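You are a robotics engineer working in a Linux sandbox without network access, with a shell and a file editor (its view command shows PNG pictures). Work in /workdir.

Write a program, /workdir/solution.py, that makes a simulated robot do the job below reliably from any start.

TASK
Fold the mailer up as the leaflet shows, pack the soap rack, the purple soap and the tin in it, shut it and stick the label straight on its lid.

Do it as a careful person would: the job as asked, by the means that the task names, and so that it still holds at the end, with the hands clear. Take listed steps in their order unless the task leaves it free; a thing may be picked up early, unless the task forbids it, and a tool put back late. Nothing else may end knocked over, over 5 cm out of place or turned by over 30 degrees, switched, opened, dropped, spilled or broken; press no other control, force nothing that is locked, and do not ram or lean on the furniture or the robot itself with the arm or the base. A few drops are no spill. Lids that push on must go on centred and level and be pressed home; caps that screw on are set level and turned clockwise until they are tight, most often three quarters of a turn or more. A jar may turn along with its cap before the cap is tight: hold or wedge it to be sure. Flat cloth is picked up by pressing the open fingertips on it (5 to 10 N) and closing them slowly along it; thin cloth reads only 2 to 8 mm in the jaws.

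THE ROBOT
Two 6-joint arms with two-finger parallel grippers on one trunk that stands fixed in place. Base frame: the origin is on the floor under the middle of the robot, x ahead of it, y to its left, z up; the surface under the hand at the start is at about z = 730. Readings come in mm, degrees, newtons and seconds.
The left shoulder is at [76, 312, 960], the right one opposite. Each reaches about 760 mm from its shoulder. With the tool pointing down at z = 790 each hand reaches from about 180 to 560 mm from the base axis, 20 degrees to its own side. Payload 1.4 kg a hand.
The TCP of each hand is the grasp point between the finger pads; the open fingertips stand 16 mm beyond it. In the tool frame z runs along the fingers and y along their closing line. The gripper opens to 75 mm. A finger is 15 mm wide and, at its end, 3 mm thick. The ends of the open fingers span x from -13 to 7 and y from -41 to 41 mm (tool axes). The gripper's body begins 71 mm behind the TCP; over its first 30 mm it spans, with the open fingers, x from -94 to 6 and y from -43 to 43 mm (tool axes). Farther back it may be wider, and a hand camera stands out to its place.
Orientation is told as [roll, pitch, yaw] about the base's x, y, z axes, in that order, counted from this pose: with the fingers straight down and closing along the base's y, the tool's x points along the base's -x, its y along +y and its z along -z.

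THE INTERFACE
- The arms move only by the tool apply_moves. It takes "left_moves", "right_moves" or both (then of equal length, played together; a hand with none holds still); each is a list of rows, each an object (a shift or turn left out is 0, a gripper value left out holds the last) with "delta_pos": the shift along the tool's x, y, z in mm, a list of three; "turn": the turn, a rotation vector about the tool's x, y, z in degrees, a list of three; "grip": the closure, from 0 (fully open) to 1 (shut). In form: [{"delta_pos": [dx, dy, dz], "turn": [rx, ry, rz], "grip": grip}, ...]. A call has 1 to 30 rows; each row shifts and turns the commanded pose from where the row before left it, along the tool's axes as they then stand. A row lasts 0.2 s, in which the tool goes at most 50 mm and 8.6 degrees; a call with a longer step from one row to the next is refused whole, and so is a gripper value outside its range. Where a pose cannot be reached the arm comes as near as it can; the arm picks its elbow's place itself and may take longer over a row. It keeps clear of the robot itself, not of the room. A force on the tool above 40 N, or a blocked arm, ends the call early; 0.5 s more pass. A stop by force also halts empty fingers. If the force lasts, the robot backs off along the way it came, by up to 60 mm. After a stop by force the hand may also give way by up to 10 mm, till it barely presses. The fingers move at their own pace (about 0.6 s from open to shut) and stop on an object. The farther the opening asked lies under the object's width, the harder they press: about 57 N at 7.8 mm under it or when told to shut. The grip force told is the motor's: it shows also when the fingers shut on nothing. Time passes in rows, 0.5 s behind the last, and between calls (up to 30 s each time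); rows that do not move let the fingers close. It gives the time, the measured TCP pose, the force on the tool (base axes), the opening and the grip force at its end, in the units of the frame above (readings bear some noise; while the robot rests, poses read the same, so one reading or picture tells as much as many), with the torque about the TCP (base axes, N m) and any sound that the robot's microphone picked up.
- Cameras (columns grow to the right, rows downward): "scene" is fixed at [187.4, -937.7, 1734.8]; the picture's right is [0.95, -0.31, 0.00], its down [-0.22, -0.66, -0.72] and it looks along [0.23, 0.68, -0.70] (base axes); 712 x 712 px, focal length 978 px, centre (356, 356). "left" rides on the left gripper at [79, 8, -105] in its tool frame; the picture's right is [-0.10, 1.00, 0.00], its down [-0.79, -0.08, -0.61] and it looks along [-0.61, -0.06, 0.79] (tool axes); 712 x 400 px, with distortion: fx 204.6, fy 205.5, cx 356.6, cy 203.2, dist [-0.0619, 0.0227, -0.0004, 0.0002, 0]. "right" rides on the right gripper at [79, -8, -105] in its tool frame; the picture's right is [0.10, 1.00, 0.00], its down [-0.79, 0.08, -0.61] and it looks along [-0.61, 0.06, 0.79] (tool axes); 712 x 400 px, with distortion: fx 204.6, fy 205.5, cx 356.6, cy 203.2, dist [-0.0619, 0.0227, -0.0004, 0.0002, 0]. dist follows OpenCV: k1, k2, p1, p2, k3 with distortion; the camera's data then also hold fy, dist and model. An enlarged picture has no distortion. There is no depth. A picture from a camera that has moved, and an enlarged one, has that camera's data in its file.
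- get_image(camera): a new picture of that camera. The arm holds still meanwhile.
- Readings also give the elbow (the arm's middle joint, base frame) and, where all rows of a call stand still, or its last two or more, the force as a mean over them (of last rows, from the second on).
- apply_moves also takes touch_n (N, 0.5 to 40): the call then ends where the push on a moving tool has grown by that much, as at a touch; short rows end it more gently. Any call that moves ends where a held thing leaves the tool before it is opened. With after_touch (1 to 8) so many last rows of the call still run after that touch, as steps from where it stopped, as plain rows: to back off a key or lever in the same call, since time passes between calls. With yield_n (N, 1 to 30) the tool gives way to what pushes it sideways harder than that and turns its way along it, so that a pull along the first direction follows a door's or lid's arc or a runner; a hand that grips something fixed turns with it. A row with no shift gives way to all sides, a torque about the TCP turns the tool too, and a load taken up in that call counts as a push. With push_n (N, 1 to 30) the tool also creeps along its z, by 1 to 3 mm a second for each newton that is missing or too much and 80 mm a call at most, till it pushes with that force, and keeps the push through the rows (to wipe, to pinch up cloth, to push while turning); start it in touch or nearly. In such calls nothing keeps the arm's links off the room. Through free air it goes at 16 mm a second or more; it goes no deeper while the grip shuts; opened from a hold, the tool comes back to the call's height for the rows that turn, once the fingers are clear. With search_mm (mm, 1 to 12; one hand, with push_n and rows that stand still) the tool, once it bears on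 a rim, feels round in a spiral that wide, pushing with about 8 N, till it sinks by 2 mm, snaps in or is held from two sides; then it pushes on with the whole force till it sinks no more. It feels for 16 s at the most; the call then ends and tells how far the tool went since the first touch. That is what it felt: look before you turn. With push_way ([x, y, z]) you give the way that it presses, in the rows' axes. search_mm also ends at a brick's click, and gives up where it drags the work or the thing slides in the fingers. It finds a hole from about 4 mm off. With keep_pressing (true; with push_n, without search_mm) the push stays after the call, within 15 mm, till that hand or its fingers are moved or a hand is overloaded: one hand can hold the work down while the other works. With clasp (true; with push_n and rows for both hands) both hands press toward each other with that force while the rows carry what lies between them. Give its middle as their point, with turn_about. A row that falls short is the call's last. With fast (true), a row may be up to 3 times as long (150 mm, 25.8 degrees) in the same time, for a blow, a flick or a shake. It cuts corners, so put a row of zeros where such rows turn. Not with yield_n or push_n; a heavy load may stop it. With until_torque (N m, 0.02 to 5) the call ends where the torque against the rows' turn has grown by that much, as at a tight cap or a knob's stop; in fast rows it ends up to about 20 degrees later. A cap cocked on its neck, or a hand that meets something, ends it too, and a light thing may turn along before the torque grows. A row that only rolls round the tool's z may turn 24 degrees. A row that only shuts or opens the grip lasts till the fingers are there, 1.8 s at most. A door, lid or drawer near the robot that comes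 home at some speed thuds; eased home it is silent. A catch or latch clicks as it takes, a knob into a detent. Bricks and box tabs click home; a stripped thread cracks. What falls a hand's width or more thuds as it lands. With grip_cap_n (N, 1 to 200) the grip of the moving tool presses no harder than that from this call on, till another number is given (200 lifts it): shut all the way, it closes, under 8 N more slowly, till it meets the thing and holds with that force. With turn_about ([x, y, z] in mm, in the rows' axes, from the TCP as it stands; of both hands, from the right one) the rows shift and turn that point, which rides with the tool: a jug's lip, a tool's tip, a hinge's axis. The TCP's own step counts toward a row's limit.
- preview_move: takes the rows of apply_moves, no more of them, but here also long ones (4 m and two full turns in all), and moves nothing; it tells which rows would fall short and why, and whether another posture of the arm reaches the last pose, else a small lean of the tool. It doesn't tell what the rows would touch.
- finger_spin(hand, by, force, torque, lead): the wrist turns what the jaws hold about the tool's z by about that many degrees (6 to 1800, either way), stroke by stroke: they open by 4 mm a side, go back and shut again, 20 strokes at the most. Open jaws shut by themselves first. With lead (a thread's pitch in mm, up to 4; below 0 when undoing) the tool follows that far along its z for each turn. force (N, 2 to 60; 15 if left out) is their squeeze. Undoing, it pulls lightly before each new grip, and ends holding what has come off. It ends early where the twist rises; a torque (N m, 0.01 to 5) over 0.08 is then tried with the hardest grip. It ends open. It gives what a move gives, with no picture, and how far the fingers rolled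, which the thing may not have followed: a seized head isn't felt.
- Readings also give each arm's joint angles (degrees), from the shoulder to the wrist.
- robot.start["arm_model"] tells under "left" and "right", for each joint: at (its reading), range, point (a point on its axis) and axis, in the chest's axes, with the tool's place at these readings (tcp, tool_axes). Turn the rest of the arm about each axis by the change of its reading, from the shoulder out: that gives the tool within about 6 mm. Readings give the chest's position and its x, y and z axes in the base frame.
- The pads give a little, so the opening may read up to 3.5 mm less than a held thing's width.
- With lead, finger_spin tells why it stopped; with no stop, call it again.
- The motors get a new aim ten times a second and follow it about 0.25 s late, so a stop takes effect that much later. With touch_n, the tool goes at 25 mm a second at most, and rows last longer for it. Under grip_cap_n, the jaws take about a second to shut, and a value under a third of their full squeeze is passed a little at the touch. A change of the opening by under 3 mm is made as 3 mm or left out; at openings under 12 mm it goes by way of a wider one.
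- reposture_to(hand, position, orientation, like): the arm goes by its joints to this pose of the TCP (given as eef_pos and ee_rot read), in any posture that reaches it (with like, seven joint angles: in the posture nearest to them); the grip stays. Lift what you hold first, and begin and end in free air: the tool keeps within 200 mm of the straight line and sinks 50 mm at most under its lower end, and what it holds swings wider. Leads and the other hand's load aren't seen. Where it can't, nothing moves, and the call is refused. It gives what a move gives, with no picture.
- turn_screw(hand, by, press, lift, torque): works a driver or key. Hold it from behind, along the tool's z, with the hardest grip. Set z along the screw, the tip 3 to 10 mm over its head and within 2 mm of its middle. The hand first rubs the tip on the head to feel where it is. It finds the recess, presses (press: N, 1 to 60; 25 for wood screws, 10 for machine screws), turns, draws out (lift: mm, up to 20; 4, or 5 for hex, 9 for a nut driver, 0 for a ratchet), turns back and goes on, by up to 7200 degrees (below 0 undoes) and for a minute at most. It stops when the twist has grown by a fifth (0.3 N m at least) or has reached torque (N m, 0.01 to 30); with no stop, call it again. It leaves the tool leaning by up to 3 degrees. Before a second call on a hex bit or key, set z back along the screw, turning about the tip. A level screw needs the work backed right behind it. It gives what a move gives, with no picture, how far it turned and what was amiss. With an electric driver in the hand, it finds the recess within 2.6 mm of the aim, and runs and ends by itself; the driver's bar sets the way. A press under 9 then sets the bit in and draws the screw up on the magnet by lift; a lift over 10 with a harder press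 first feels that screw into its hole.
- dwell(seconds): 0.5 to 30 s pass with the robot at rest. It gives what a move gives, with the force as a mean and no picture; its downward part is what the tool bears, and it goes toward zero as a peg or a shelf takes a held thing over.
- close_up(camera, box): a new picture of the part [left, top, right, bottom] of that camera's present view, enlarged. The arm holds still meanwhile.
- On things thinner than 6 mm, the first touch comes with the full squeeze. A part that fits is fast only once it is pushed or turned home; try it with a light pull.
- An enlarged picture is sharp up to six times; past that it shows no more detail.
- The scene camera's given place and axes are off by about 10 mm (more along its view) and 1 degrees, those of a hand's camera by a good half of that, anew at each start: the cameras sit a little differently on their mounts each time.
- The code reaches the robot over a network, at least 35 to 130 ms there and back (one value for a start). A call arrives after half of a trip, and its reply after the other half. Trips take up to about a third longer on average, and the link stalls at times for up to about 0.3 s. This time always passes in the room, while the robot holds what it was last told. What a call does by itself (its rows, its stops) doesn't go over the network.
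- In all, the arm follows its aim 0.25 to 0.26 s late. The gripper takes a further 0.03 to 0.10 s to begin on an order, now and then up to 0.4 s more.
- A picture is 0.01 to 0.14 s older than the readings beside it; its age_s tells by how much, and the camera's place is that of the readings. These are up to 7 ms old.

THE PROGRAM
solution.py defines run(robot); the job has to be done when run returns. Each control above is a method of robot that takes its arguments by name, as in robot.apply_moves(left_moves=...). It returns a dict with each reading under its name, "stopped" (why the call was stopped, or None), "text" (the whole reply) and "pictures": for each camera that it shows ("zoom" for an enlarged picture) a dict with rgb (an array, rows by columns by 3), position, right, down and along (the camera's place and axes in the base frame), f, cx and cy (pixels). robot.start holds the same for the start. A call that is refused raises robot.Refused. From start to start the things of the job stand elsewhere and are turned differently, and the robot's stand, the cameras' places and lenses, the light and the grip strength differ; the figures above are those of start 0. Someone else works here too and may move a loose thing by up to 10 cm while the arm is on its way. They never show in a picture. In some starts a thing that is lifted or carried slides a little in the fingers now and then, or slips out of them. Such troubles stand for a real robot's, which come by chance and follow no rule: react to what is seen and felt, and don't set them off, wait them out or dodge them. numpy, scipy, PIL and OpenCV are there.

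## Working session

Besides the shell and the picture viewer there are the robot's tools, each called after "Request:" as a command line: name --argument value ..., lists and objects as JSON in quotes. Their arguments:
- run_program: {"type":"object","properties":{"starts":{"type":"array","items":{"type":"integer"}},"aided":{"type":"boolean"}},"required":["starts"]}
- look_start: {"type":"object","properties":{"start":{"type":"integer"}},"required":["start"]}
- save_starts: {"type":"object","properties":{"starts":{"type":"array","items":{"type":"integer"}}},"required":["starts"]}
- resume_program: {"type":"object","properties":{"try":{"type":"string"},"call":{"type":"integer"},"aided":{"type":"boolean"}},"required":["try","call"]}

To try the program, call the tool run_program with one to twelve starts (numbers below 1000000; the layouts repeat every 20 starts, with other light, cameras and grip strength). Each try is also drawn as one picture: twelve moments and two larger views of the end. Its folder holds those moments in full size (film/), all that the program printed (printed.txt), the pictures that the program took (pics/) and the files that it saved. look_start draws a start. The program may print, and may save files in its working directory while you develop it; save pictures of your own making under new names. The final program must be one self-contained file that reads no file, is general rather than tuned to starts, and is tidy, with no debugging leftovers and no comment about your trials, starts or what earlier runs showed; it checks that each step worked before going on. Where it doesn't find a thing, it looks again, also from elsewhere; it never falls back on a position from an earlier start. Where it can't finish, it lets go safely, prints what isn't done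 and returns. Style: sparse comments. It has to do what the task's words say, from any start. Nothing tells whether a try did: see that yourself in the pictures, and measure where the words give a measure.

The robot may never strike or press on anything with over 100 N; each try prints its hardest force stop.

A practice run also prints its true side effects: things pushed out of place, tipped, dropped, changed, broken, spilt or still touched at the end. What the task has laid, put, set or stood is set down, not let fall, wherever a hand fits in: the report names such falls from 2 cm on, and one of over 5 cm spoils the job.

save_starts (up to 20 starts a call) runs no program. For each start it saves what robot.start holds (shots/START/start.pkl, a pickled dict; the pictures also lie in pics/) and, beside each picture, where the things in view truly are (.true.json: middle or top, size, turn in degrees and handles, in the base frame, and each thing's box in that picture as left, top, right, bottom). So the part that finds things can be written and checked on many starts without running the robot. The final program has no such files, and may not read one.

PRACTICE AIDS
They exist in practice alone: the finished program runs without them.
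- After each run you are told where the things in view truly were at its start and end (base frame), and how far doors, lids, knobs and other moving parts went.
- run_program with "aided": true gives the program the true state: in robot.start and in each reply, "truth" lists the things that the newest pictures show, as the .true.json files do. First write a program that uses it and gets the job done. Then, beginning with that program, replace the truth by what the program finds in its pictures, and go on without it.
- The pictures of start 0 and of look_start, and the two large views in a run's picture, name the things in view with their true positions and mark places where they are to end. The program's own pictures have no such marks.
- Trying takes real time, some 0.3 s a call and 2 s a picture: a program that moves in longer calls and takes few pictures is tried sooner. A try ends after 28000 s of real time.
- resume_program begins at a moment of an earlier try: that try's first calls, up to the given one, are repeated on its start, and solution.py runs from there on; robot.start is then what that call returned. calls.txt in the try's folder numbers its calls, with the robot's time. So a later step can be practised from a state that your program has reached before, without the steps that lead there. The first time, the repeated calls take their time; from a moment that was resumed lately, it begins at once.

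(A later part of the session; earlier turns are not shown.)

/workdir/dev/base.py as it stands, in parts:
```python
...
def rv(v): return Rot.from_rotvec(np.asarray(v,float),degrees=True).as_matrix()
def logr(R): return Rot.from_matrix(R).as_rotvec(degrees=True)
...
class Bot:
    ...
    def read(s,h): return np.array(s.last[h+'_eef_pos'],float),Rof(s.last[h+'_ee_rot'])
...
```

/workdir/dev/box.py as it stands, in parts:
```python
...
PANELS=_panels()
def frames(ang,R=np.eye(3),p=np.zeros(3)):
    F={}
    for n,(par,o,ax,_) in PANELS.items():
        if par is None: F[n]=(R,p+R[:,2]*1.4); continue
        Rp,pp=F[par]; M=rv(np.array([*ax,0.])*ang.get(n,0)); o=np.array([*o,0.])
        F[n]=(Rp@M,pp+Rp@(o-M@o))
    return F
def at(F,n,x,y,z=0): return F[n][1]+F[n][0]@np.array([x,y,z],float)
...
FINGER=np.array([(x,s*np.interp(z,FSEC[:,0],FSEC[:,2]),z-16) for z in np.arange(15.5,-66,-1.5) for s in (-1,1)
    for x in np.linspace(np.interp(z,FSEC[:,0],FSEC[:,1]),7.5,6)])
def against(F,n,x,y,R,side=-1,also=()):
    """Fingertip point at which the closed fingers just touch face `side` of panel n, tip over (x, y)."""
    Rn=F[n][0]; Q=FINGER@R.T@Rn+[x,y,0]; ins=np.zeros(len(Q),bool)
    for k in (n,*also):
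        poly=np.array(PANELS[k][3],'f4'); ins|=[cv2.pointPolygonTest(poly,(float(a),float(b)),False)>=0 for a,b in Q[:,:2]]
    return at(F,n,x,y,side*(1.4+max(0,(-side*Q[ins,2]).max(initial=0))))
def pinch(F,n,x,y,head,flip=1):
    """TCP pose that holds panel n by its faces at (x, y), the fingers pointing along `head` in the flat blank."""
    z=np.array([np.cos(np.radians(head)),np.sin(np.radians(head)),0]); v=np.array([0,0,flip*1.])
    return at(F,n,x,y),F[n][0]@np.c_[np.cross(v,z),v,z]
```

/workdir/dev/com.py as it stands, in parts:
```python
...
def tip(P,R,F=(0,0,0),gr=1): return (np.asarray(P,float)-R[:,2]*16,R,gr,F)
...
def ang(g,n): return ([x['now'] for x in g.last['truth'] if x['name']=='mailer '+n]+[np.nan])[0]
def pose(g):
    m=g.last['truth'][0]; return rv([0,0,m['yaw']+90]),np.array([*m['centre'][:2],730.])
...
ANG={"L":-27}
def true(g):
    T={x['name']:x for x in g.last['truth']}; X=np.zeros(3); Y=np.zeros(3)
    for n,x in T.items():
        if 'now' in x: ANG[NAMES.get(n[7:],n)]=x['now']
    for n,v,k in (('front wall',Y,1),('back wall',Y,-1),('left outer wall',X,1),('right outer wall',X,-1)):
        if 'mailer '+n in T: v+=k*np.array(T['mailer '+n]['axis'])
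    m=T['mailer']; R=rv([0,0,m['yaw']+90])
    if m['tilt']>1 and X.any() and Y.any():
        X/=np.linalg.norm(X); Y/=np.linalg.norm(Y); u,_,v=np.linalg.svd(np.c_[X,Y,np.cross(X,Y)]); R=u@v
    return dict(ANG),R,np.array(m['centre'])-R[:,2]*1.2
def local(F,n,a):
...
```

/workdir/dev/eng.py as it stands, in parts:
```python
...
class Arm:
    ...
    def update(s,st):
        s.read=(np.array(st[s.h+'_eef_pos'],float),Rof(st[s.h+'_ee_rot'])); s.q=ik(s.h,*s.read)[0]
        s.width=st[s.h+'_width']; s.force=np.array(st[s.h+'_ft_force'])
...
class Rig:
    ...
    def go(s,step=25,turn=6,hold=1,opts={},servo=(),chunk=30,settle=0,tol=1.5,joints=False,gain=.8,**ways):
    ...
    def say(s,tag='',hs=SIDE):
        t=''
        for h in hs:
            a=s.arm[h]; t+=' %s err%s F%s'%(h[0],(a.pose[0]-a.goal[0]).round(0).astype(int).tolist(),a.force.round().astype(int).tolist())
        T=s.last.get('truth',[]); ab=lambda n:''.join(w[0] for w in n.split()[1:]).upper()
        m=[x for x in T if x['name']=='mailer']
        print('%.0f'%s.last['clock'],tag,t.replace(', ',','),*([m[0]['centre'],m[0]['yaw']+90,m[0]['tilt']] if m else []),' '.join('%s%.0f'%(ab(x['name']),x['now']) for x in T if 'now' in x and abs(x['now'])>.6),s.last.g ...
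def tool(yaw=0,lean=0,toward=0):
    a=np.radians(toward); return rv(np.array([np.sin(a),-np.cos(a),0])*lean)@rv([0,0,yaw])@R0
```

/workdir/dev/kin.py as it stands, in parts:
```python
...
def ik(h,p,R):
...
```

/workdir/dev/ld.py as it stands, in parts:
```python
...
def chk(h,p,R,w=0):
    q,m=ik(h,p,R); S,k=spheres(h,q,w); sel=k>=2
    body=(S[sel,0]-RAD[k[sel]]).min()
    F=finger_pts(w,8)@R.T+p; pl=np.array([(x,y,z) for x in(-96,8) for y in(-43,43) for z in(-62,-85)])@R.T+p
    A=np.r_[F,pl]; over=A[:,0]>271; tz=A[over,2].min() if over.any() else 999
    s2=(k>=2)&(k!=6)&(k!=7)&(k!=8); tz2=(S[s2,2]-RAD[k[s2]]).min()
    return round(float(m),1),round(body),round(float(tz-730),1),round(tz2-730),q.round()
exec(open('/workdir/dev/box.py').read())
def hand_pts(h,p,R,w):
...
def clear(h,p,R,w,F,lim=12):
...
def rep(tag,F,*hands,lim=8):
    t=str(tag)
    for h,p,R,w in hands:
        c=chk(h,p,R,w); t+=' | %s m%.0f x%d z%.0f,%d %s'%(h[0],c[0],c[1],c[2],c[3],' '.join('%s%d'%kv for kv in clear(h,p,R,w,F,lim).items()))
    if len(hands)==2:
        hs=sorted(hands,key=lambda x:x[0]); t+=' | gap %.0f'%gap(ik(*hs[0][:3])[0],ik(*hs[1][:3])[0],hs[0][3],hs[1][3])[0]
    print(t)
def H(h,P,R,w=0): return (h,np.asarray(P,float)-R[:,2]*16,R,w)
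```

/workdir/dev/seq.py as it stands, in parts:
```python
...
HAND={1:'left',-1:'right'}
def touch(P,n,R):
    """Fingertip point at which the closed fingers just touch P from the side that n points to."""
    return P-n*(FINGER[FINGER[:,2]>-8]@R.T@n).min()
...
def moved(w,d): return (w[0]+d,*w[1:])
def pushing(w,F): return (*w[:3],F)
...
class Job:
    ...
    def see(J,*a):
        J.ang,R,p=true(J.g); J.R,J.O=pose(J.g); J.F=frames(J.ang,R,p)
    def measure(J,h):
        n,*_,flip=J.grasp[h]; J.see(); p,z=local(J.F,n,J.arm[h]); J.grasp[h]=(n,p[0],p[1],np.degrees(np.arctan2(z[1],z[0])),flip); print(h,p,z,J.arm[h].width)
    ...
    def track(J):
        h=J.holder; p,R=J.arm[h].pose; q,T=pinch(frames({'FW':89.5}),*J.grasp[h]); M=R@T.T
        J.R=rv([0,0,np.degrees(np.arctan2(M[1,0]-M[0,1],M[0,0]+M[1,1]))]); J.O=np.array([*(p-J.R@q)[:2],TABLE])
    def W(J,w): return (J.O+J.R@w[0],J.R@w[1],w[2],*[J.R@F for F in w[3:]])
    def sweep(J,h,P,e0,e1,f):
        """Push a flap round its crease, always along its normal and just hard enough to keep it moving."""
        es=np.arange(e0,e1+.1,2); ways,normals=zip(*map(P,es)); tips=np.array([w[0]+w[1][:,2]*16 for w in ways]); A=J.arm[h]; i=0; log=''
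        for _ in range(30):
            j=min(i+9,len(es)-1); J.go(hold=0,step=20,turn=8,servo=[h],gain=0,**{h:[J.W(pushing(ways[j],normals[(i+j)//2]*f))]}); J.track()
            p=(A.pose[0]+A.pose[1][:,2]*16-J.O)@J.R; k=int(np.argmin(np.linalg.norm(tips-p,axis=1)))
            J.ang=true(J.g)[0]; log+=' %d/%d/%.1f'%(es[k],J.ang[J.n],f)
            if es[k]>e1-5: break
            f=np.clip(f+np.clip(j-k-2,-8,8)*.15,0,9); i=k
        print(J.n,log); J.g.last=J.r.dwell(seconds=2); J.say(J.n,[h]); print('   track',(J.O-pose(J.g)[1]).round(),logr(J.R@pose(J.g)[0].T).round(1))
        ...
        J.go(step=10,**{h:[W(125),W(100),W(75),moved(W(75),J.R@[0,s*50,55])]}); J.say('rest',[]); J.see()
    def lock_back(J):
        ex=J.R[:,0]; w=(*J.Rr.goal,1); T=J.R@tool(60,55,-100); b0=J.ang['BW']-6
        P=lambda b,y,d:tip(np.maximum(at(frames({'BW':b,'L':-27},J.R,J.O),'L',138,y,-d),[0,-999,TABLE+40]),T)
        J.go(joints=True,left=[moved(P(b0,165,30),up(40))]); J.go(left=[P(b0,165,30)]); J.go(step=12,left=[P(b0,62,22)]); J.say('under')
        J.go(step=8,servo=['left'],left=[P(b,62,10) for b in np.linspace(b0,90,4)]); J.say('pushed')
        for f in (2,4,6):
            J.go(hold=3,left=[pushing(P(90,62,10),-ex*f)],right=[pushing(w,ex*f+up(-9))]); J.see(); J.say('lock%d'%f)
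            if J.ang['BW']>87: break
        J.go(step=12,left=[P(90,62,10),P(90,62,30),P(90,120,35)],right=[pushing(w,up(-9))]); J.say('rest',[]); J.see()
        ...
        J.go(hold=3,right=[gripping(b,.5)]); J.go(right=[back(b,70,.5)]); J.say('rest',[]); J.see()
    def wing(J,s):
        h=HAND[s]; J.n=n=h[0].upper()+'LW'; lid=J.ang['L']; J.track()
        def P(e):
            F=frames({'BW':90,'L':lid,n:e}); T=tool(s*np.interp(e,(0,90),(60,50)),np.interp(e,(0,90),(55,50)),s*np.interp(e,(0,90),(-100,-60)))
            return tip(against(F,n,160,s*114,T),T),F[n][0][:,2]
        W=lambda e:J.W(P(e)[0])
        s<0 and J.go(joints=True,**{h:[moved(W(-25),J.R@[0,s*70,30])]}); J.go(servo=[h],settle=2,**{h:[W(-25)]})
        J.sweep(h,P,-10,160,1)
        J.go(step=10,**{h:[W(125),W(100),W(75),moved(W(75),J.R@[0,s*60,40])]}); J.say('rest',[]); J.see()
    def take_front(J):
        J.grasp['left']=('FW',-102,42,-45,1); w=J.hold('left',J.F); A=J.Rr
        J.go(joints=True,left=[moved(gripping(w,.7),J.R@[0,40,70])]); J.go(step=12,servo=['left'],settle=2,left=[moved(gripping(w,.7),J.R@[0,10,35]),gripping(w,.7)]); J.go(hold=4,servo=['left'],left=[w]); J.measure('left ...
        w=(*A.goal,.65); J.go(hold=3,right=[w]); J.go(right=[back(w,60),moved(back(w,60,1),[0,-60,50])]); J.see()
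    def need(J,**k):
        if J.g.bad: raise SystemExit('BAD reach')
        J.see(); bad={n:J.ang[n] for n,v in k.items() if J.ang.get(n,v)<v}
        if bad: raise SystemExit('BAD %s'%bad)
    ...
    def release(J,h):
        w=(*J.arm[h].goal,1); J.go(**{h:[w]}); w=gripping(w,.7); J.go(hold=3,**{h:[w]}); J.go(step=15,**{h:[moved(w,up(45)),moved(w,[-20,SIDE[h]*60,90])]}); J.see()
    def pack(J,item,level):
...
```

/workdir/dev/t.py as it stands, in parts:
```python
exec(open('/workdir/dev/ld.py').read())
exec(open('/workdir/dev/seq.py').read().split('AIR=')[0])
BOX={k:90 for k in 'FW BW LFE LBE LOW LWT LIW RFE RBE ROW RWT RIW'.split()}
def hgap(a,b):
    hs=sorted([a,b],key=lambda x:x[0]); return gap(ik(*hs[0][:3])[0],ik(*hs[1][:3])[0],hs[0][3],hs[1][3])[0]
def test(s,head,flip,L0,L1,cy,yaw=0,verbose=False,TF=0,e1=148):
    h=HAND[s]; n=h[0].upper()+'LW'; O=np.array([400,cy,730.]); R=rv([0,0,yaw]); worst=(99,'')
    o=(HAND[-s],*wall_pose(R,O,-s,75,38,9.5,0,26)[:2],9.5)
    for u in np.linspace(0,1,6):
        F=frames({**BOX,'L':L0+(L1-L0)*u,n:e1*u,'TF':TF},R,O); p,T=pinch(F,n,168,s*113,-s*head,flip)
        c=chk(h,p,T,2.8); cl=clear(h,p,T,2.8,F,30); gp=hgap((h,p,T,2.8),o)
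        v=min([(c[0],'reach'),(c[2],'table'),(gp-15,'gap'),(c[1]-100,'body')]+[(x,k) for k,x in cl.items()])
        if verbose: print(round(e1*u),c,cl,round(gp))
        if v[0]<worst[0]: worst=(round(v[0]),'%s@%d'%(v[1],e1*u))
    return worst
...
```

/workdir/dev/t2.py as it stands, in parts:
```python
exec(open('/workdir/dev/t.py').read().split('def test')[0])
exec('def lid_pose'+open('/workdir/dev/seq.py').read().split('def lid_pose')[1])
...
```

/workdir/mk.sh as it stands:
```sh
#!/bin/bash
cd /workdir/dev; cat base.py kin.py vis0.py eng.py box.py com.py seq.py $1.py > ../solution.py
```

View /workdir/runs/043_start1/film.png

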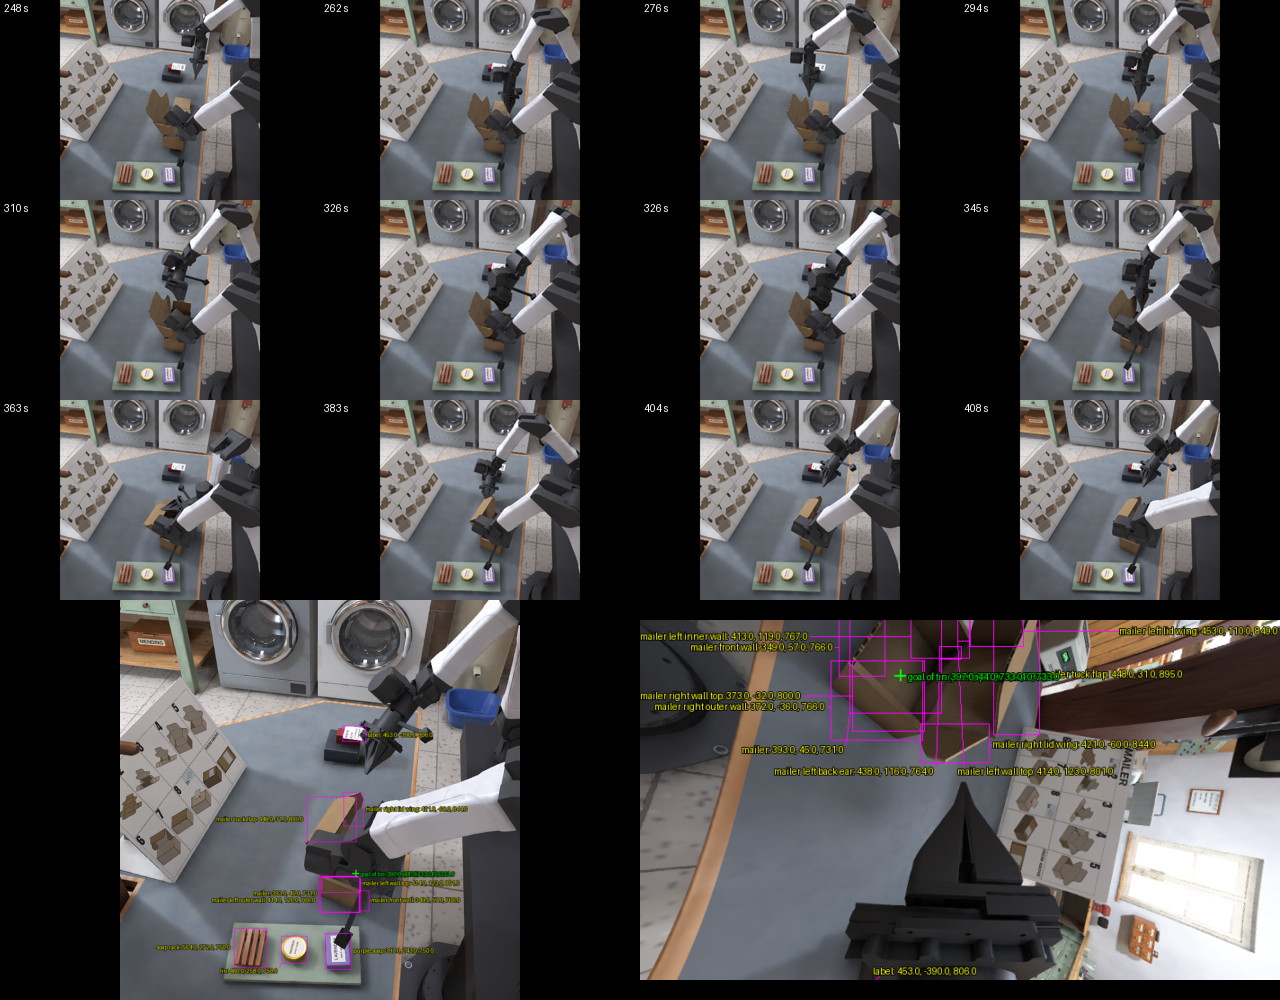

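```bash
cd /workdir
ls runs/043_start1/film; cat > dev/t3.py <<'EOF'
exec(open('/workdir/dev/t.py').read().split('def test')[0])
O=np.array([393,44,730.]); R=rv([0,0,-14]); s=-1; n='RLW'; lid=-26
for e in (-25,0,20,40,60,80,100,120,140,160):
    F=frames({**BOX,'L':lid,n:e,'TF':85,'LLW':78}); T=tool(s*np.interp(e,(0,90),(60,50)),np.interp(e,(0,90),(55,50)),s*np.interp(e,(0,90),(-100,-60)))
    P=against(F,n,160,s*114,T); Rn,pn=F[n]
    print(e,'tip in wing',((P-pn)@Rn).round(),'finger dir in wing',(Rn.T@T[:,2]).round(2),'P',P.round())
    F=frames({**BOX,'L':lid,n:e,'TF':85,'LLW':78},R,O); rep('   ',F,H('right',O+R@P,R@T),lim=10)
EOF
python3 dev/t3.py
```

```text
00_248s.png
01_262s.png
02_276s.png
03_294s.png
04_310s.png
05_326s.png
06_326s.png
07_345s.png
08_363s.png
09_383s.png
10_404s.png
11_408s.png
-25 tip in wing [ 160. -114.  -24.] finger dir in wing [-0.6  0.7 -0.5] P [ 101. -100.   94.]
    | r m30 x410 z53,96 RLW0
0 tip in wing [ 160. -114.  -14.] finger dir in wing [-0.6  0.8 -0.1] P [  78. -114.  105.]
    | r m31 x384 z64,108 RLW0
20 tip in wing [ 160. -114.  -10.] finger dir in wing [-0.5  0.8  0.1] P [  61. -115.  114.]
    | r m26 x342 z75,121 RLW0
40 tip in wing [ 160. -114.   -9.] finger dir in wing [-0.5  0.8  0.2] P [  47. -110.  120.]
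    | r m23 x301 z88,134 RLW0
60 tip in wing [ 160. -114.   -8.] finger dir in wing [-0.5  0.8  0.4] P [  36. -100.  125.]
    | r m22 x268 z102,147 RLW0
80 tip in wing [ 160. -114.   -7.] finger dir in wing [-0.4  0.7  0.6] P [ 29. -87. 129.]
    | r m22 x245 z116,158 RLW0
100 tip in wing [ 160. -114.   -6.] finger dir in wing [-0.4  0.5  0.8] P [ 27. -70. 130.]
    | r m21 x239 z124,163 RLW0
120 tip in wing [ 160. -114.   -3.] finger dir in wing [-0.4  0.2  0.9] P [ 31. -54. 128.]
    | r m20 x247 z122,161 RLW0
140 tip in wing [ 160. -114.   -2.] finger dir in wing [-0.4 -0.1  0.9] P [ 40. -41. 124.]
    | r m19 x258 z118,157 RLW0
160 tip in wing [ 160. -114.   -4.] finger dir in wing [-0.4 -0.4  0.8] P [ 49. -34. 119.]
    | r m19 x270 z113,152 L9 TF2 RLW0
```

```bash
cd /workdir && python3 -c "
from PIL import Image
a=Image.open('runs/043_start1/film/09_383s.png'); print(a.size)
b=Image.open('runs/043_start1/film/10_404s.png')
w=a.size[0]; k=w/712
box=[int(x*k) for x in (250,150,550,450)]
o=Image.new('RGB',(1200,600)); o.paste(a.crop(box).resize((600,600),Image.LANCZOS),(0,0)); o.paste(b.crop(box).resize((600,600),Image.LANCZOS),(600,0)); o.save('v/m.png')"
```

```text
(640, 400)
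```

View /workdir/v/m.png

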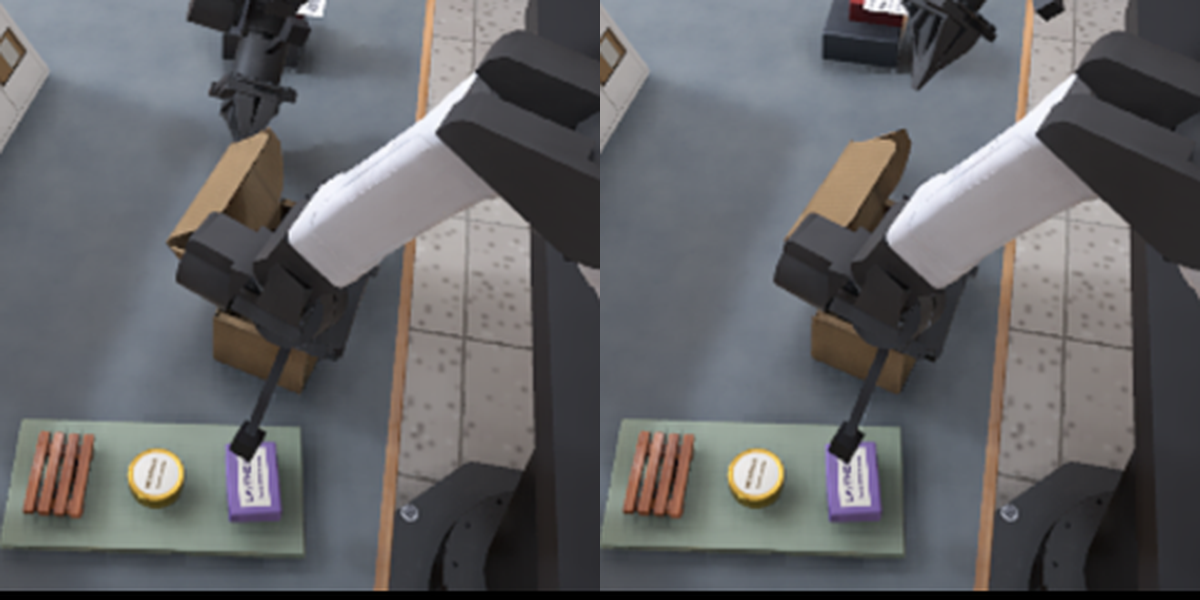

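```bash
cd /workdir && python3 - <<'EOF'
s=open('dev/seq.py').read()
a=s.index('    def sweep(J'); b=s.index('    def lock_back')
s=s[:a]+'''    def sweep(J,h,n,state,place,e1):
        """Push flap n round its crease, always along its normal and just hard enough to keep it moving."""
        A=J.arm[h]; e=-10; f=1; log=''
        for _ in range(30):
            aim=min(e+18,e1); J.go(hold=0,step=20,turn=8,servo=[h],gain=0,**{h:[J.W(pushing(place(aim),state((e+aim)/2)[n][0][:,2]*f))]}); J.track()
            p,R=A.pose; Q=(p+(FINGER+[0,0,16])@R.T-J.O)@J.R; got=pressed(state(e),n,Q)
            if got is None: log+=' OFF'; break
            e+=got; J.ang,Rt,pt=true(J.g); Ft=frames(J.ang,Rt,pt); tp=((p+R[:,2]*16-Ft[n][1])@Ft[n][0]).round()
            log+=' %d/%d/%.1f(%d,%d,%d|%d)'%(e,J.ang[n],f,*tp,J.ang['L' if 'LW' in n else n[1]+'W'])
            if e>e1-5: break
            f=np.clip(f+np.clip(aim-e-4,-16,16)*.075,0,9)
        print(n,log); J.g.last=J.r.dwell(seconds=2); J.say(n,[h]); print('   track',(J.O-pose(J.g)[1]).round(),logr(J.R@pose(J.g)[0].T).round(1))
    def ear(J,s,end):
        h=HAND[s]; wall='FB'[end>0]+'W'; n=h[0].upper()+wall[0]+'E'; loose=end>0 and s>0; J.track()
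        state=lambda e:frames({wall:np.interp(e,(90,150),(82,72)) if loose else 89,n:e})
        def P(e):
            F=state(e); N=F[n][0][:,2]; T=tool(72*s,32,s*(np.interp(e,(0,150),(-5,22 if end>0 else 10))*end-90))
            return tip(touch(at(F,n,end*(45.5+(18 if end>0 else 34)),s*108,-1.4),-N,T),T)
        W=lambda e:J.W(P(e))
        J.go(joints=end<0,**{h:[moved(W(-30),J.R@[0,s*60,70])]}); J.go(servo=[h],settle=2,**{h:[W(-30)]})
        J.sweep(h,n,state,P,152)
        J.go(step=10,**{h:[W(125),W(100),W(75),moved(W(75),J.R@[0,s*50,55])]}); J.say('rest',[]); J.see()
'''+s[b:]
a=s.index('    def wing(J'); b=s.index('    def take_front')
s=s[:a]+'''    def wing(J,s):
        h=HAND[s]; n=h[0].upper()+'LW'; lid=J.ang['L']; J.track()
        state=lambda e:frames({'BW':90,'L':lid+.35*np.clip(e,0,10+abs(e)/3)*np.cos(np.radians(e)),n:e})
        def P(e):
            T=tool(s*np.interp(e,(0,90),(60,50)),np.interp(e,(0,90),(55,50)),s*np.interp(e,(0,90),(-100,-60)))
            return tip(against(state(e),n,160,s*114,T),T)
        W=lambda e:J.W(P(e))
        s<0 and J.go(joints=True,**{h:[moved(W(-25),J.R@[0,s*70,30])]}); J.go(servo=[h],settle=2,**{h:[W(-25)]})
        J.sweep(h,n,state,P,152)
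        J.go(step=10,**{h:[W(125),W(100),W(75),moved(W(75),J.R@[0,s*60,40])]}); J.say('rest',[]); J.see()
'''+s[b:]
open('dev/seq.py','w').write(s)
open('dev/box.py','a').write('''def inside(P,poly):
    a=np.array(poly,float); b=np.roll(a,-1,0); x,y=P[:,:1],P[:,1:2]; dy=np.where(a[:,1]==b[:,1],1e-9,b[:,1]-a[:,1])
    return (((a[:,1]>y)!=(b[:,1]>y))&(x<a[:,0]+(y-a[:,1])*(b[:,0]-a[:,0])/dy)).sum(1)%2==1
def pressed(F,n,Q):
    """By how many degrees the points Q turn side flap n on from where it stands in F; None if they miss it."""
    _,(_,y0),(s,_),poly=PANELS[n]; Q=(Q-F[n][1])@F[n][0]; u=s*(Q[:,1]-y0); r=np.hypot(u,Q[:,2]); a=np.degrees(np.arctan2(Q[:,2],u)+1.4/r)
    hit=inside(np.c_[Q[:,0],y0+s*r],poly)&(np.abs(a)<70)&(r>8)
    return a[hit].max() if hit.any() else None
''')
EOF
cat > dev/e38.py <<'EOF'
ITEMS=[dict(name='soap rack',centre=[564,272,750],size=[76,50,16],yaw=-83),dict(name='purple soap',centre=[397,243,750],size=[68,46,17],yaw=-76),dict(name='tin',centre=[480,258,750],size=[50,50,17],yaw=-90)]
def run(robot):
    J=Job(robot); J.L.grip=1; J.go(left=[(*J.L.goal,1,(0,0,-9))]); J.grasp['left']=('FW',-102,42,-45,1); J.holder='left'; J.measure('left'); ANG.update(L=-38); J.see(); print(J.ang)
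    try:
        J.Rr.grip=1; J.wing(-1); J.need(RLW=70); J.release('left'); J.say('released')
        for it,lv in zip(ITEMS,(3,19,36)): J.pack(it,lv)
    except SystemExit as e: print(e)
EOF
./mk.sh e38; cat > dev/t3.py <<'EOF'
exec(open('/workdir/dev/t.py').read().split('def test')[0])
O=np.array([393,44,730.]); R=rv([0,0,-14]); s=-1; n='RLW'
for lid in (-26,-40):
 for e in (-25,0,40,80,120,140,152):
    F=frames({**BOX,'L':lid+.35*np.clip(e,0,10+abs(e)/3)*np.cos(np.radians(e)),n:e,'TF':85,'LLW':78}); T=tool(s*np.interp(e,(0,90),(60,50)),np.interp(e,(0,90),(55,50)),s*np.interp(e,(0,90),(-100,-60)))
    P=against(F,n,160,s*114,T); Rn,pn=F[n]
    F2={k:(R@a,O+R@b) for k,(a,b) in F.items()}; rep('%d %.1f'%(e,pressed(F,n,P+FINGER@T.T)),F2,H('right',O+R@P,R@T),lim=10)
EOF
python3 dev/t3.py; grep -n "lid\b" runs/043_start1/*.txt | head; ls runs/043_start1
```

```text
-25 -0.0 | r m30 x410 z53,96 RLW0
0 -0.0 | r m31 x384 z64,108 RLW0
40 -0.0 | r m23 x295 z88,134 RLW0
80 -0.0 | r m21 x243 z116,157 RLW0
120 -0.0 | r m20 x256 z124,162 RLW0
140 -0.0 | r m20 x272 z117,156 RLW0
152 -0.0 | r m20 x281 z112,151 RLW0
-25 -0.0 | r m30 x420 z34,78 RLW1
0 -0.0 | r m32 x393 z53,97 RLW0
40 -0.0 | r m24 x307 z87,134 RLW0
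80 -0.0 | r m23 x257 z118,160 RLW0
120 -0.0 | r m22 x270 z123,162 RLW0
140 -0.3 | r m21 x285 z114,152 RLW0
152 -0.0 | r m21 x292 z106,145 RLW0
calls.txt
film
film.png
printed.txt
solution.py
```

```bash
cd /workdir && python3 - <<'EOF'
s=open('dev/com.py').read()
s=s.replace("    return dict(ANG),R,np.array(m['centre'])-R[:,2]*1.2","""    if 'mailer lid' not in T:
        for n,k in (('left lid wing',1),('right lid wing',-1)):
            if 'mailer '+n in T: a=k*np.array(T['mailer '+n]['axis'])@R; ANG['L']=round((np.degrees(np.arctan2(a[2],a[0]))+90)%360-90-ANG.get('BW',90),1)
    return dict(ANG),R,np.array(m['centre'])-R[:,2]*1.2""")
open('dev/com.py','w').write(s)
EOF
./mk.sh e38
```

```text
(no output)
```

Request:
resume_program --try "043_start1" --call 240 --aided true

```text
start 1: the program ran to its end; ended at 403 s after 22 calls; force stops 0; side effects: sp box front is still touched; picture: runs/044_start1/film.png
truly, at the start (base frame, mm): mailer middle [452.0, -55.0, 731.0], turned -89.0 degrees; soap rack middle [564.0, 272.0, 750.0], turned -83.0 degrees; mailer inside top [456.0, -55.0, 733.0], turned -89.0 degrees; purple soap middle [397.0, 243.0, 750.0], turned -76.0 degrees; tin middle [480.0, 258.0, 750.0], turned -90.0 degrees; label middle [453.0, -390.0, 806.0], turned -90.0 degrees; mailer right front ear middle [375.0, -157.0, 731.0], turned to -0.0 degrees (shut 90.0, open 0.0); mailer front wall middle [372.0, -57.0, 731.0], turned to -0.0 degrees (shut 90.0, open 0.0); mailer right outer wall middle [454.0, -173.0, 731.0], turned to -0.0 degrees (shut 90.0, open 0.0); mailer right wall top middle [455.0, -211.0, 731.0], turned to -0.0 degrees (shut 90.0, open 0.0); mailer left front ear middle [371.0, 43.0, 731.0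], turned to -0.0 degrees (shut 90.0, open 0.0); mailer right inner wall middle [456.0, -248.0, 731.0], turned to -0.0 degrees (shut 90.0, open 0.0); mailer right back ear middle [532.0, -154.0, 731.0], turned to 0.0 degrees (shut 90.0, open 0.0); mailer back wall middle [532.0, -54.0, 731.0], turned to -0.0 degrees (shut 90.0, open 0.0); mailer left outer wall middle [449.0, 63.0, 731.0], turned to -0.0 degrees (shut 90.0, open 0.0); mailer left wall top middle [449.0, 100.0, 731.0], turned to 0.0 degrees (shut 90.0, open 0.0)
truly, at the end (base frame, mm): mailer middle [389.0, 47.0, 732.0], turned -105.0 degrees; soap rack middle [564.0, 272.0, 750.0], turned -83.0 degrees; mailer inside top [393.0, 46.0, 733.0], turned -105.0 degrees; purple soap middle [397.0, 243.0, 750.0], turned -76.0 degrees; tin middle [480.0, 258.0, 750.0], turned -90.0 degrees; label middle [453.0, -390.0, 806.0], turned -90.0 degrees; mailer front wall middle [345.0, 59.0, 766.0], turned to 90.4 degrees (shut 90.0, open 0.0); mailer left inner wall middle [409.0, 121.0, 767.0], turned to 91.0 degrees (shut 90.0, open 0.0); mailer left wall top middle [410.0, 125.0, 801.0], turned to 88.4 degrees (shut 90.0, open 0.0); mailer left outer wall middle [411.0, 128.0, 766.0], turned to 89.6 degrees (shut 90.0, open 0.0); mailer left back ear middle [434.0, 118.0, 764.0], turned to 89.4 degrees (shut 90.0, open 0.0); mailer right lid wing middle [414.0, -58.0, 844.0], turned to 25.2 degrees (shut 90.0, open 0.0); mailer back wall middle [432.0, 35.0, 767.0], turned to 90.9 degrees (shut 90.0, open 0.0); mailer left lid wing middle [448.0, 112.0, 850.0], turned to 76.5 degrees (shut 90.0, open 0.0); mailer lid middle [449.0, 31.0, 841.0], turned to -25.3 degrees (shut 90.0, open 0.0); mailer right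 inner wall middle [369.0, -26.0, 767.0], turned to 84.8 degrees (shut 90.0, open 0.0)
truly, parts that move: mailer right front ear turns from 90 (shut) to 0 (open) degrees: -0 at the start, -0 to 89.4 on the way, 89.4 at the end; mailer front wall turns from 90 (shut) to 0 (open) degrees: -0 at the start, -0 to 91.1 on the way, 90.4 at the end; mailer right outer wall turns from 90 (shut) to 0 (open) degrees: -0 at the start, -0 to 89.9 on the way, 89.6 at the end; mailer right wall top turns from 90 (shut) to 0 (open) degrees: -0 at the start, -0 to 94.7 on the way, 94.6 at the end; mailer left front ear turns from 90 (shut) to 0 (open) degrees: -0 at the start, -0 to -0 on the way, -0 at the end; mailer right inner wall turns from 90 (shut) to 0 (open) degrees: -0 at the start, -0 to 97.4 on the way, 84.8 at the end; mailer right back ear turns from 90 (shut) to 0 (open) degrees: 0 at the start, 0 to 0 on the way, 0 at the end; mailer back wall turns from 90 (shut) to 0 (open) degrees: -0 at the start, -0 to 91.1 on the way, 90.9 at the end
left [-97.6  43.6  -2.4] [ 0.7  -0.72 -0.01] 2.6
{'L': np.float64(-37.2), 'FW': 89.3, 'LIW': 91.0, 'LWT': 88.4, 'LOW': 89.6, 'TF': 85.4, 'BW': 89.1, 'RLW': -1.8, 'LLW': 77.6, 'RFE': 89.4, 'RIW': 84.8, 'RWT': 94.6}
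RLW  13/6/1.0(154,-116,-12|-27) 30/17/0.3(154,-118,-9|-22) 42/30/0.1(156,-114,-8|-22) 51/40/0.2(159,-111,-8|-22) 61/45/0.6(163,-103,-7|-19) 70/45/0.9(168,-94,-7|-13) 80/46/1.2(173,-86,-6|-13) 84/42/1.6(173,-82,-6|-13) 88/44/2.3(173,-84,-3|-13) 96/45/3.0(174,-79,-4|-14) 106/46/3.5(174,-74,-3|-14) 122/47/3.8(171,-65,-5|-14) 166/48/3.6(167,-49,-5|-16)
399 RLW  r err[15,-17,-4] F[-3,-6,2] [396.0, 50.0, 732.0] -11.0 0 RLW48 FW90 LIW91 LWT88 LOW90 L-17 TF85 RWT95 BW91 LLW78 
   track [-4. -2.  0.] [ 0.   0.  -2.3]
403 rest  [389.0, 47.0, 732.0] -15.0 0 FW90 LIW91 LWT88 LOW90 RLW25 BW91 LLW76 RFE89 L-25 RIW85 RWT95 
BAD {'RLW': 25.2}
```

```bash
cd /workdir
cat > dev/t3.py <<'EOF'
exec(open('/workdir/dev/t.py').read().split('def test')[0])
import itertools
def test(s,O,yaw,head,flip,Ls,TF,es=(0,40,80,115,146),verbose=False,X=165):
    h=HAND[s]; n=h[0].upper()+'LW'; R=rv([0,0,yaw]); worst=(99,''); O=np.array([*O,730.])
    o=('left',*pinch(frames(BOX,R,O),'FW',-102,42,-45,1),2.8) if s<0 else ('right',*pinch(frames(BOX,R,O),'FW',-100,-45,32,1),2.8)
    for stage in (0,1):
      for e in es:
        F=frames({**BOX,'L':np.interp(e,(0,60,146),Ls),n:e,'TF':TF},R,O); p,T=pinch(F,n,X,s*115,-s*head,flip)
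        if stage==0: v=(ik(h,p,T)[1],'reach')
        else:
            c=chk(h,p,T,2.8); cl=clear(h,p,T,2.8,F,30); gp=hgap((h,p,T,2.8),o)
            v=min([(c[0],'reach'),(c[2],'table'),(gp-15,'gap'),(c[1]-100,'body')]+[(x,k) for k,x in cl.items()])
            if verbose: print(e,c,cl,round(gp))
        if v[0]<worst[0]: worst=(round(v[0]),'%s@%d'%(v[1],e))
        if worst[0]<-5 and not verbose: return worst
    return worst
if __name__=='__main__':
  for TF in (0,85):
    res=[(test(-1,O,yaw,head,flip,Ls,TF),O,yaw,head,flip,Ls) for O in ((392,40),(392,-60)) for yaw in (-45,-15,15) for head in (30,45,60,90,120,135,150,165) for flip in (1,-1) for Ls in ((-27,-27,-27),(-27,-60,-80),(-27,0,10),(-27,-45,-55))]
    res.sort(key=lambda x:-x[0][0]); print(TF); [print('  ',x) for x in res[:8]]
EOF
time python3 dev/t3.py
```

```text
0
   ((-6, 'reach@115'), (392, -60), -45, 120, 1, (-27, -60, -80))
   ((-7, 'reach@0'), (392, 40), -15, 135, -1, (-27, -27, -27))
   ((-7, 'reach@0'), (392, 40), -15, 135, -1, (-27, -60, -80))
   ((-7, 'reach@0'), (392, 40), -15, 135, -1, (-27, 0, 10))
   ((-7, 'reach@0'), (392, 40), -15, 135, -1, (-27, -45, -55))
   ((-8, 'reach@146'), (392, 40), -45, 165, 1, (-27, -27, -27))
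   ((-8, 'reach@146'), (392, -60), -15, 165, 1, (-27, -27, -27))
   ((-10, 'reach@146'), (392, 40), -15, 150, 1, (-27, 0, 10))
85
   ((-6, 'reach@115'), (392, -60), -45, 120, 1, (-27, -60, -80))
   ((-6, 'TF@80'), (392, -60), -45, 150, 1, (-27, -27, -27))
   ((-6, 'TF@80'), (392, -60), -15, 150, 1, (-27, 0, 10))
   ((-7, 'reach@0'), (392, 40), -15, 135, -1, (-27, -27, -27))
   ((-7, 'reach@0'), (392, 40), -15, 135, -1, (-27, -60, -80))
   ((-7, 'reach@0'), (392, 40), -15, 135, -1, (-27, 0, 10))
   ((-7, 'reach@0'), (392, 40), -15, 135, -1, (-27, -45, -55))
   ((-8, 'reach@146'), (392, 40), -45, 165, 1, (-27, -27, -27))
real	0m1.674s
user	0m1.624s
sys	0m0.102s
```

```bash
cd /workdir && cat > dev/t3.py <<'EOF'
exec(open('/workdir/dev/t.py').read().split('def test')[0])
for s,O,yaw,TF in ((-1,(392,40),-15,85),(1,(400,-70),0,0)):
    h=HAND[s]; n=h[0].upper()+'LW'; R=rv([0,0,yaw]); O=np.array([*O,730.])
    o=('left',*pinch(frames(BOX,R,O),'FW',-102,42,-45,1),2.8) if s<0 else ('right',*pinch(frames(BOX,R,O),'FW',-100,-45,32,1),2.8)
    for e,lid,lean,tw in ((-25,-35,58,105),(0,-28,58,100),(30,-20,52,72),(60,-20,44,45),(85,-22,42,35),(120,-30,42,40),(150,-38,45,45)):
        t='%4d'%e
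        for ty in range(-90,91,30):
            F=frames({**BOX,'L':lid,n:e,'TF':TF}); T=tool(s*ty,lean,-s*tw); P=against(F,n,162,s*110,T); tz=((P-F[n][1])@F[n][0])[2]
            F=frames({**BOX,'L':lid,n:e,'TF':TF},R,O); hd=H(h,O+R@P,R@T); c=chk(*hd); cl=clear(*hd,F,30); cl.pop(n,0); gp=hgap(hd,o)
            v=min([(c[0],'r'),(c[2],'t'),(gp-15,'g'),(c[1]-100,'b')]+[(x,k) for k,x in cl.items()])
            t+=' |%d: %d%s z%d'%(ty,v[0],v[1],tz)
        print(t,(F[n][0].T@R@T[:,2]).round(1))
EOF
time python3 dev/t3.py
```

```text
 -25 |-90: 31r z-22 |-60: 31r z-27 |-30: 31r z-24 |0: 30r z-19 |30: 30r z-24 |60: 30r z-25 |90: 1r z-23 [-0.6  0.7 -0.5]
   0 |-90: 33r z-13 |-60: 33r z-11 |-30: 32r z-15 |0: 32r z-13 |30: 31r z-12 |60: 29r z-15 |90: -2r z-12 [-0.5  0.8 -0.1]
  30 |-90: 38r z-17 |-60: 41r z-9 |-30: 43r z-10 |0: 42r z-11 |30: 39r z-9 |60: 17r z-10 |90: -14r z-11 [-0.5  0.9 -0. ]
  60 |-90: 30TF z-22 |-60: 24TF z-14 |-30: 27TF z-6 |0: 41r z-9 |30: 36r z-9 |60: 14r z-8 |90: -17r z-9 [-0.5  0.9  0.1]
  85 |-90: 16TF z-16 |-60: 14TF z-12 |-30: 10TF z-6 |0: 20TF z-4 |30: 41r z-7 |60: 11r z-8 |90: -20r z-8 [-0.5  0.8  0.3]
 120 |-90: 12TF z-3 |-60: -4TF z-3 |-30: -5TF z-3 |0: 0TF z-2 |30: 14TF z-3 |60: 10r z-5 |90: -21r z-5 [-0.4  0.5  0.8]
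 150 |-90: 9TF z-1 |-60: -11TF z-2 |-30: -18TF z-2 |0: -14TF z-2 |30: 3TF z-2 |60: 11r z-1 |90: -20r z-1 [-0.2 -0.   1. ]
 -25 |-90: 26r z-22 |-60: 2r z-27 |-30: -7r z-24 |0: -5r z-19 |30: 0r z-24 |60: 16r z-25 |90: 19r z-23 [-0.6 -0.7 -0.5]
   0 |-90: 30r z-13 |-60: 30r z-11 |-30: 30r z-15 |0: 30r z-13 |30: 30r z-12 |60: 30r z-15 |90: 16r z-12 [-0.5 -0.8 -0.1]
  30 |-90: 51r z-17 |-60: 50r z-9 |-30: 49r z-10 |0: 47r z-11 |30: 46r z-9 |60: 30r z-10 |90: 0r z-11 [-0.5 -0.9 -0. ]
  60 |-90: 52r z-22 |-60: 56r z-14 |-30: 57r z-6 |0: 56r z-9 |30: 52r z-9 |60: 27r z-8 |90: -3r z-9 [-0.5 -0.9  0.1]
  85 |-90: 37g z-16 |-60: 50g z-12 |-30: 60r z-6 |0: 58r z-4 |30: 54r z-7 |60: 25r z-8 |90: -5r z-8 [-0.5 -0.8  0.3]
 120 |-90: 11g z-3 |-60: 37g z-3 |-30: 65g z-3 |0: 65r z-2 |30: 53r z-3 |60: 23r z-5 |90: -7r z-5 [-0.4 -0.5  0.8]
 150 |-90: 11g z-1 |-60: 17L z-2 |-30: 18L z-2 |0: 17L z-2 |30: 17L z-2 |60: 17L z-1 |90: -8r z-1 [-0.2  0.   1. ]
real	0m2.340s
user	0m2.486s
sys	0m0.056s
```

```bash
cd /workdir && python3 - <<'EOF'
s=open('dev/seq.py').read()
a=s.index("        state=lambda e:frames({'BW':90,'L':lid+.35"); b=s.index("        W=lambda e:J.W(P(e))\n        s<0")
s=s[:a]+'''        state=lambda e:frames({'BW':90,'L':np.interp(e,(-10,20,70,100,150),(lid,.6*lid,.6*lid,.6*lid-5,.6*lid-18)),n:e})
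        def P(e):
            k=lambda *v:np.interp(e,(0,30,60,85,120,150),v); T=tool(s*k(30,30,30,30,35,40),k(58,52,44,42,44,48),-s*k(100,72,45,35,40,45))
            return tip(against(state(e),n,162,s*k(108,108,108,112,114,114),T),T)
'''+s[b:]
open('dev/seq.py','w').write(s)
EOF
./mk.sh e38
```

```text
(no output)
```

Request:
resume_program --try "043_start1" --call 240 --aided true

```text
start 1: the program ran to its end; ended at 492 s after 71 calls; force stops 0; side effects: none; picture: runs/045_start1/film.png
truly, at the start (base frame, mm): mailer middle [452.0, -55.0, 731.0], turned -89.0 degrees; soap rack middle [564.0, 272.0, 750.0], turned -83.0 degrees; mailer inside top [456.0, -55.0, 733.0], turned -89.0 degrees; purple soap middle [397.0, 243.0, 750.0], turned -76.0 degrees; tin middle [480.0, 258.0, 750.0], turned -90.0 degrees; label middle [453.0, -390.0, 806.0], turned -90.0 degrees; mailer right front ear middle [375.0, -157.0, 731.0], turned to -0.0 degrees (shut 90.0, open 0.0); mailer front wall middle [372.0, -57.0, 731.0], turned to -0.0 degrees (shut 90.0, open 0.0); mailer right outer wall middle [454.0, -173.0, 731.0], turned to -0.0 degrees (shut 90.0, open 0.0); mailer right wall top middle [455.0, -211.0, 731.0], turned to -0.0 degrees (shut 90.0, open 0.0); mailer left front ear middle [371.0, 43.0, 731.0], turned to -0.0 degrees (shut 90.0, open 0.0); mailer right inner wall middle [456.0, -248.0, 731.0], turned to -0.0 degrees (shut 90.0, open 0.0); mailer right back ear middle [532.0, -154.0, 731.0], turned to 0.0 degrees (shut 90.0, open 0.0); mailer back wall middle [532.0, -54.0, 731.0], turned to -0.0 degrees (shut 90.0, open 0.0); mailer left outer wall middle [449.0, 63.0, 731.0], turned to -0.0 degrees (shut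 90.0, open 0.0); mailer left wall top middle [449.0, 100.0, 731.0], turned to 0.0 degrees (shut 90.0, open 0.0)
truly, at the end (base frame, mm): mailer middle [394.0, 43.0, 731.0], turned -104.0 degrees; soap rack middle [397.0, 41.0, 741.0], turned -14.0 degrees; mailer inside top [398.0, 42.0, 733.0], turned -104.0 degrees; purple soap middle [398.0, 41.0, 757.0], turned -14.0 degrees; tin middle [395.0, 44.0, 774.0], turned -23.0 degrees; label middle [453.0, -390.0, 806.0], turned -90.0 degrees; mailer front wall middle [349.0, 54.0, 766.0], turned to 89.6 degrees (shut 90.0, open 0.0); mailer left wall top middle [413.0, 121.0, 801.0], turned to 88.4 degrees (shut 90.0, open 0.0); mailer right wall top middle [374.0, -35.0, 800.0], turned to 94.6 degrees (shut 90.0, open 0.0); mailer lid middle [465.0, 25.0, 835.0], turned to -36.9 degrees (shut 90.0, open 0.0); mailer right lid wing middle [427.0, -43.0, 849.0], turned to 81.8 degrees (shut 90.0, open 0.0); mailer left lid wing middle [464.0, 105.0, 849.0], turned to 77.6 degrees (shut 90.0, open 0.0); mailer tuck flap middle [470.0, 24.0, 892.0], turned to 81.6 degrees (shut 90.0, open 0.0); mailer back wall middle [438.0, 32.0, 766.0], turned to 89.3 degrees (shut 90.0, open 0.0); mailer right inner wall middle [375.0, -31.0, 766.0], turned to 84.8 degrees (shut 90.0, open 0.0); mailer left outer wall middle [414.0, 124.0, 766.0], turned to 89.6 degrees (shut 90.0, open 0.0)
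truly, parts that move: mailer right front ear turns from 90 (shut) to 0 (open) degrees: -0 at the start, -0 to -0 on the way, -0 at the end; mailer front wall turns from 90 (shut) to 0 (open) degrees: -0 at the start, -0 to 91.1 on the way, 89.6 at the end; mailer right outer wall turns from 90 (shut) to 0 (open) degrees: -0 at the start, -0 to 89.6 on the way, 89.6 at the end; mailer right wall top turns from 90 (shut) to 0 (open) degrees: -0 at the start, -0 to 94.6 on the way, 94.6 at the end; mailer left front ear turns from 90 (shut) to 0 (open) degrees: -0 at the start, -0 to 89.4 on the way, 89.4 at the end; mailer right inner wall turns from 90 (shut) to 0 (open) degrees: -0 at the start, -0 to 84.8 on the way, 84.8 at the end; mailer right back ear turns from 90 (shut) to 0 (open) degrees: 0 at the start, 0 to 89.4 on the way, 89.4 at the end; mailer back wall turns from 90 (shut) to 0 (open) degrees: -0 at the start, -0 to 91.1 on the way, 89.3 at the end
left [-97.6  43.6  -2.4] [ 0.7  -0.72 -0.01] 2.6
{'L': np.float64(-37.2), 'LFE': 89.4, 'FW': 89.3, 'LIW': 91.0, 'LWT': 88.4, 'LOW': 89.6, 'TF': 85.4, 'BW': 89.1, 'RLW': -1.8, 'LLW': 77.6, 'RIW': 84.8}
RLW  21/8/1.0(157,-111,-8|-24) 38/30/0.0(157,-111,-10|-18) 56/50/0.0(161,-106,-9|-20) 68/64/0.0(162,-108,-7|-19) 76/72/0.1(163,-105,-7|-21) 82/77/0.6(163,-108,-5|-23) 94/90/1.2(162,-107,-6|-23) 107/105/1.4(162,-108,-6|-27) 126/121/1.5(160,-115,-5|-34) 146/138/1.1(159,-110,-2|-38) 152/145/0.6(159,-110,-1|-41)
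397 RLW  r err[-1,-3,-2] F[-6,-3,2] [392.0, 44.0, 731.0] -14.0 0 RLW146 LFE89 FW90 LIW91 LWT88 L-41 LOW90 TF85 RWT95 RBE89 
   track [-3.  0.  0.] [ 0.  0. -1.]
401 rest  [392.0, 44.0, 732.0] -14.0 0 LFE89 FW90 LIW91 LWT88 LOW90 BW90 RLW82 LLW78 RIW85 RWT95 
407 released  l err[-1,0,-1] F[0,-1,-4] r err[1,1,0] F[4,4,-1] [393.0, 43.0, 731.0] -14.0 0 RLW82 LWT88 LFE89 RWT95 LLW78 LOW90 LIW91 FW90 ROW90 RBE89 
soap rack 49.6
432 in  l err[1,-1,5] F[-2,0,6] [394.0, 43.0, 731.0] -14.0 0 BW90 FW90 RIW85 LIW91 RBE89 ROW90 LOW90 LFE89 RWT95 LWT88 
[[3.0, -0.0, 11.0, -14.0, 0]]
purple soap 45.8
459 in  l err[2,-1,4] F[-2,0,4] [394.0, 43.0, 731.0] -14.0 0 BW90 FW90 RIW85 LIW91 RBE89 ROW90 RWT95 LOW90 LFE89 LWT88 
[[5.0, -2.0, 27.0, -14.0, 0]]
tin 48.4
488 in  l err[-2,2,2] F[0,0,8] [394.0, 43.0, 731.0] -14.0 0 BW89 FW90 LIW91 RIW85 LWT88 RWT95 LOW90 LFE89 ROW90 RBE89 
[[1.0, 1.0, 44.0, -23.0, 0]]
```

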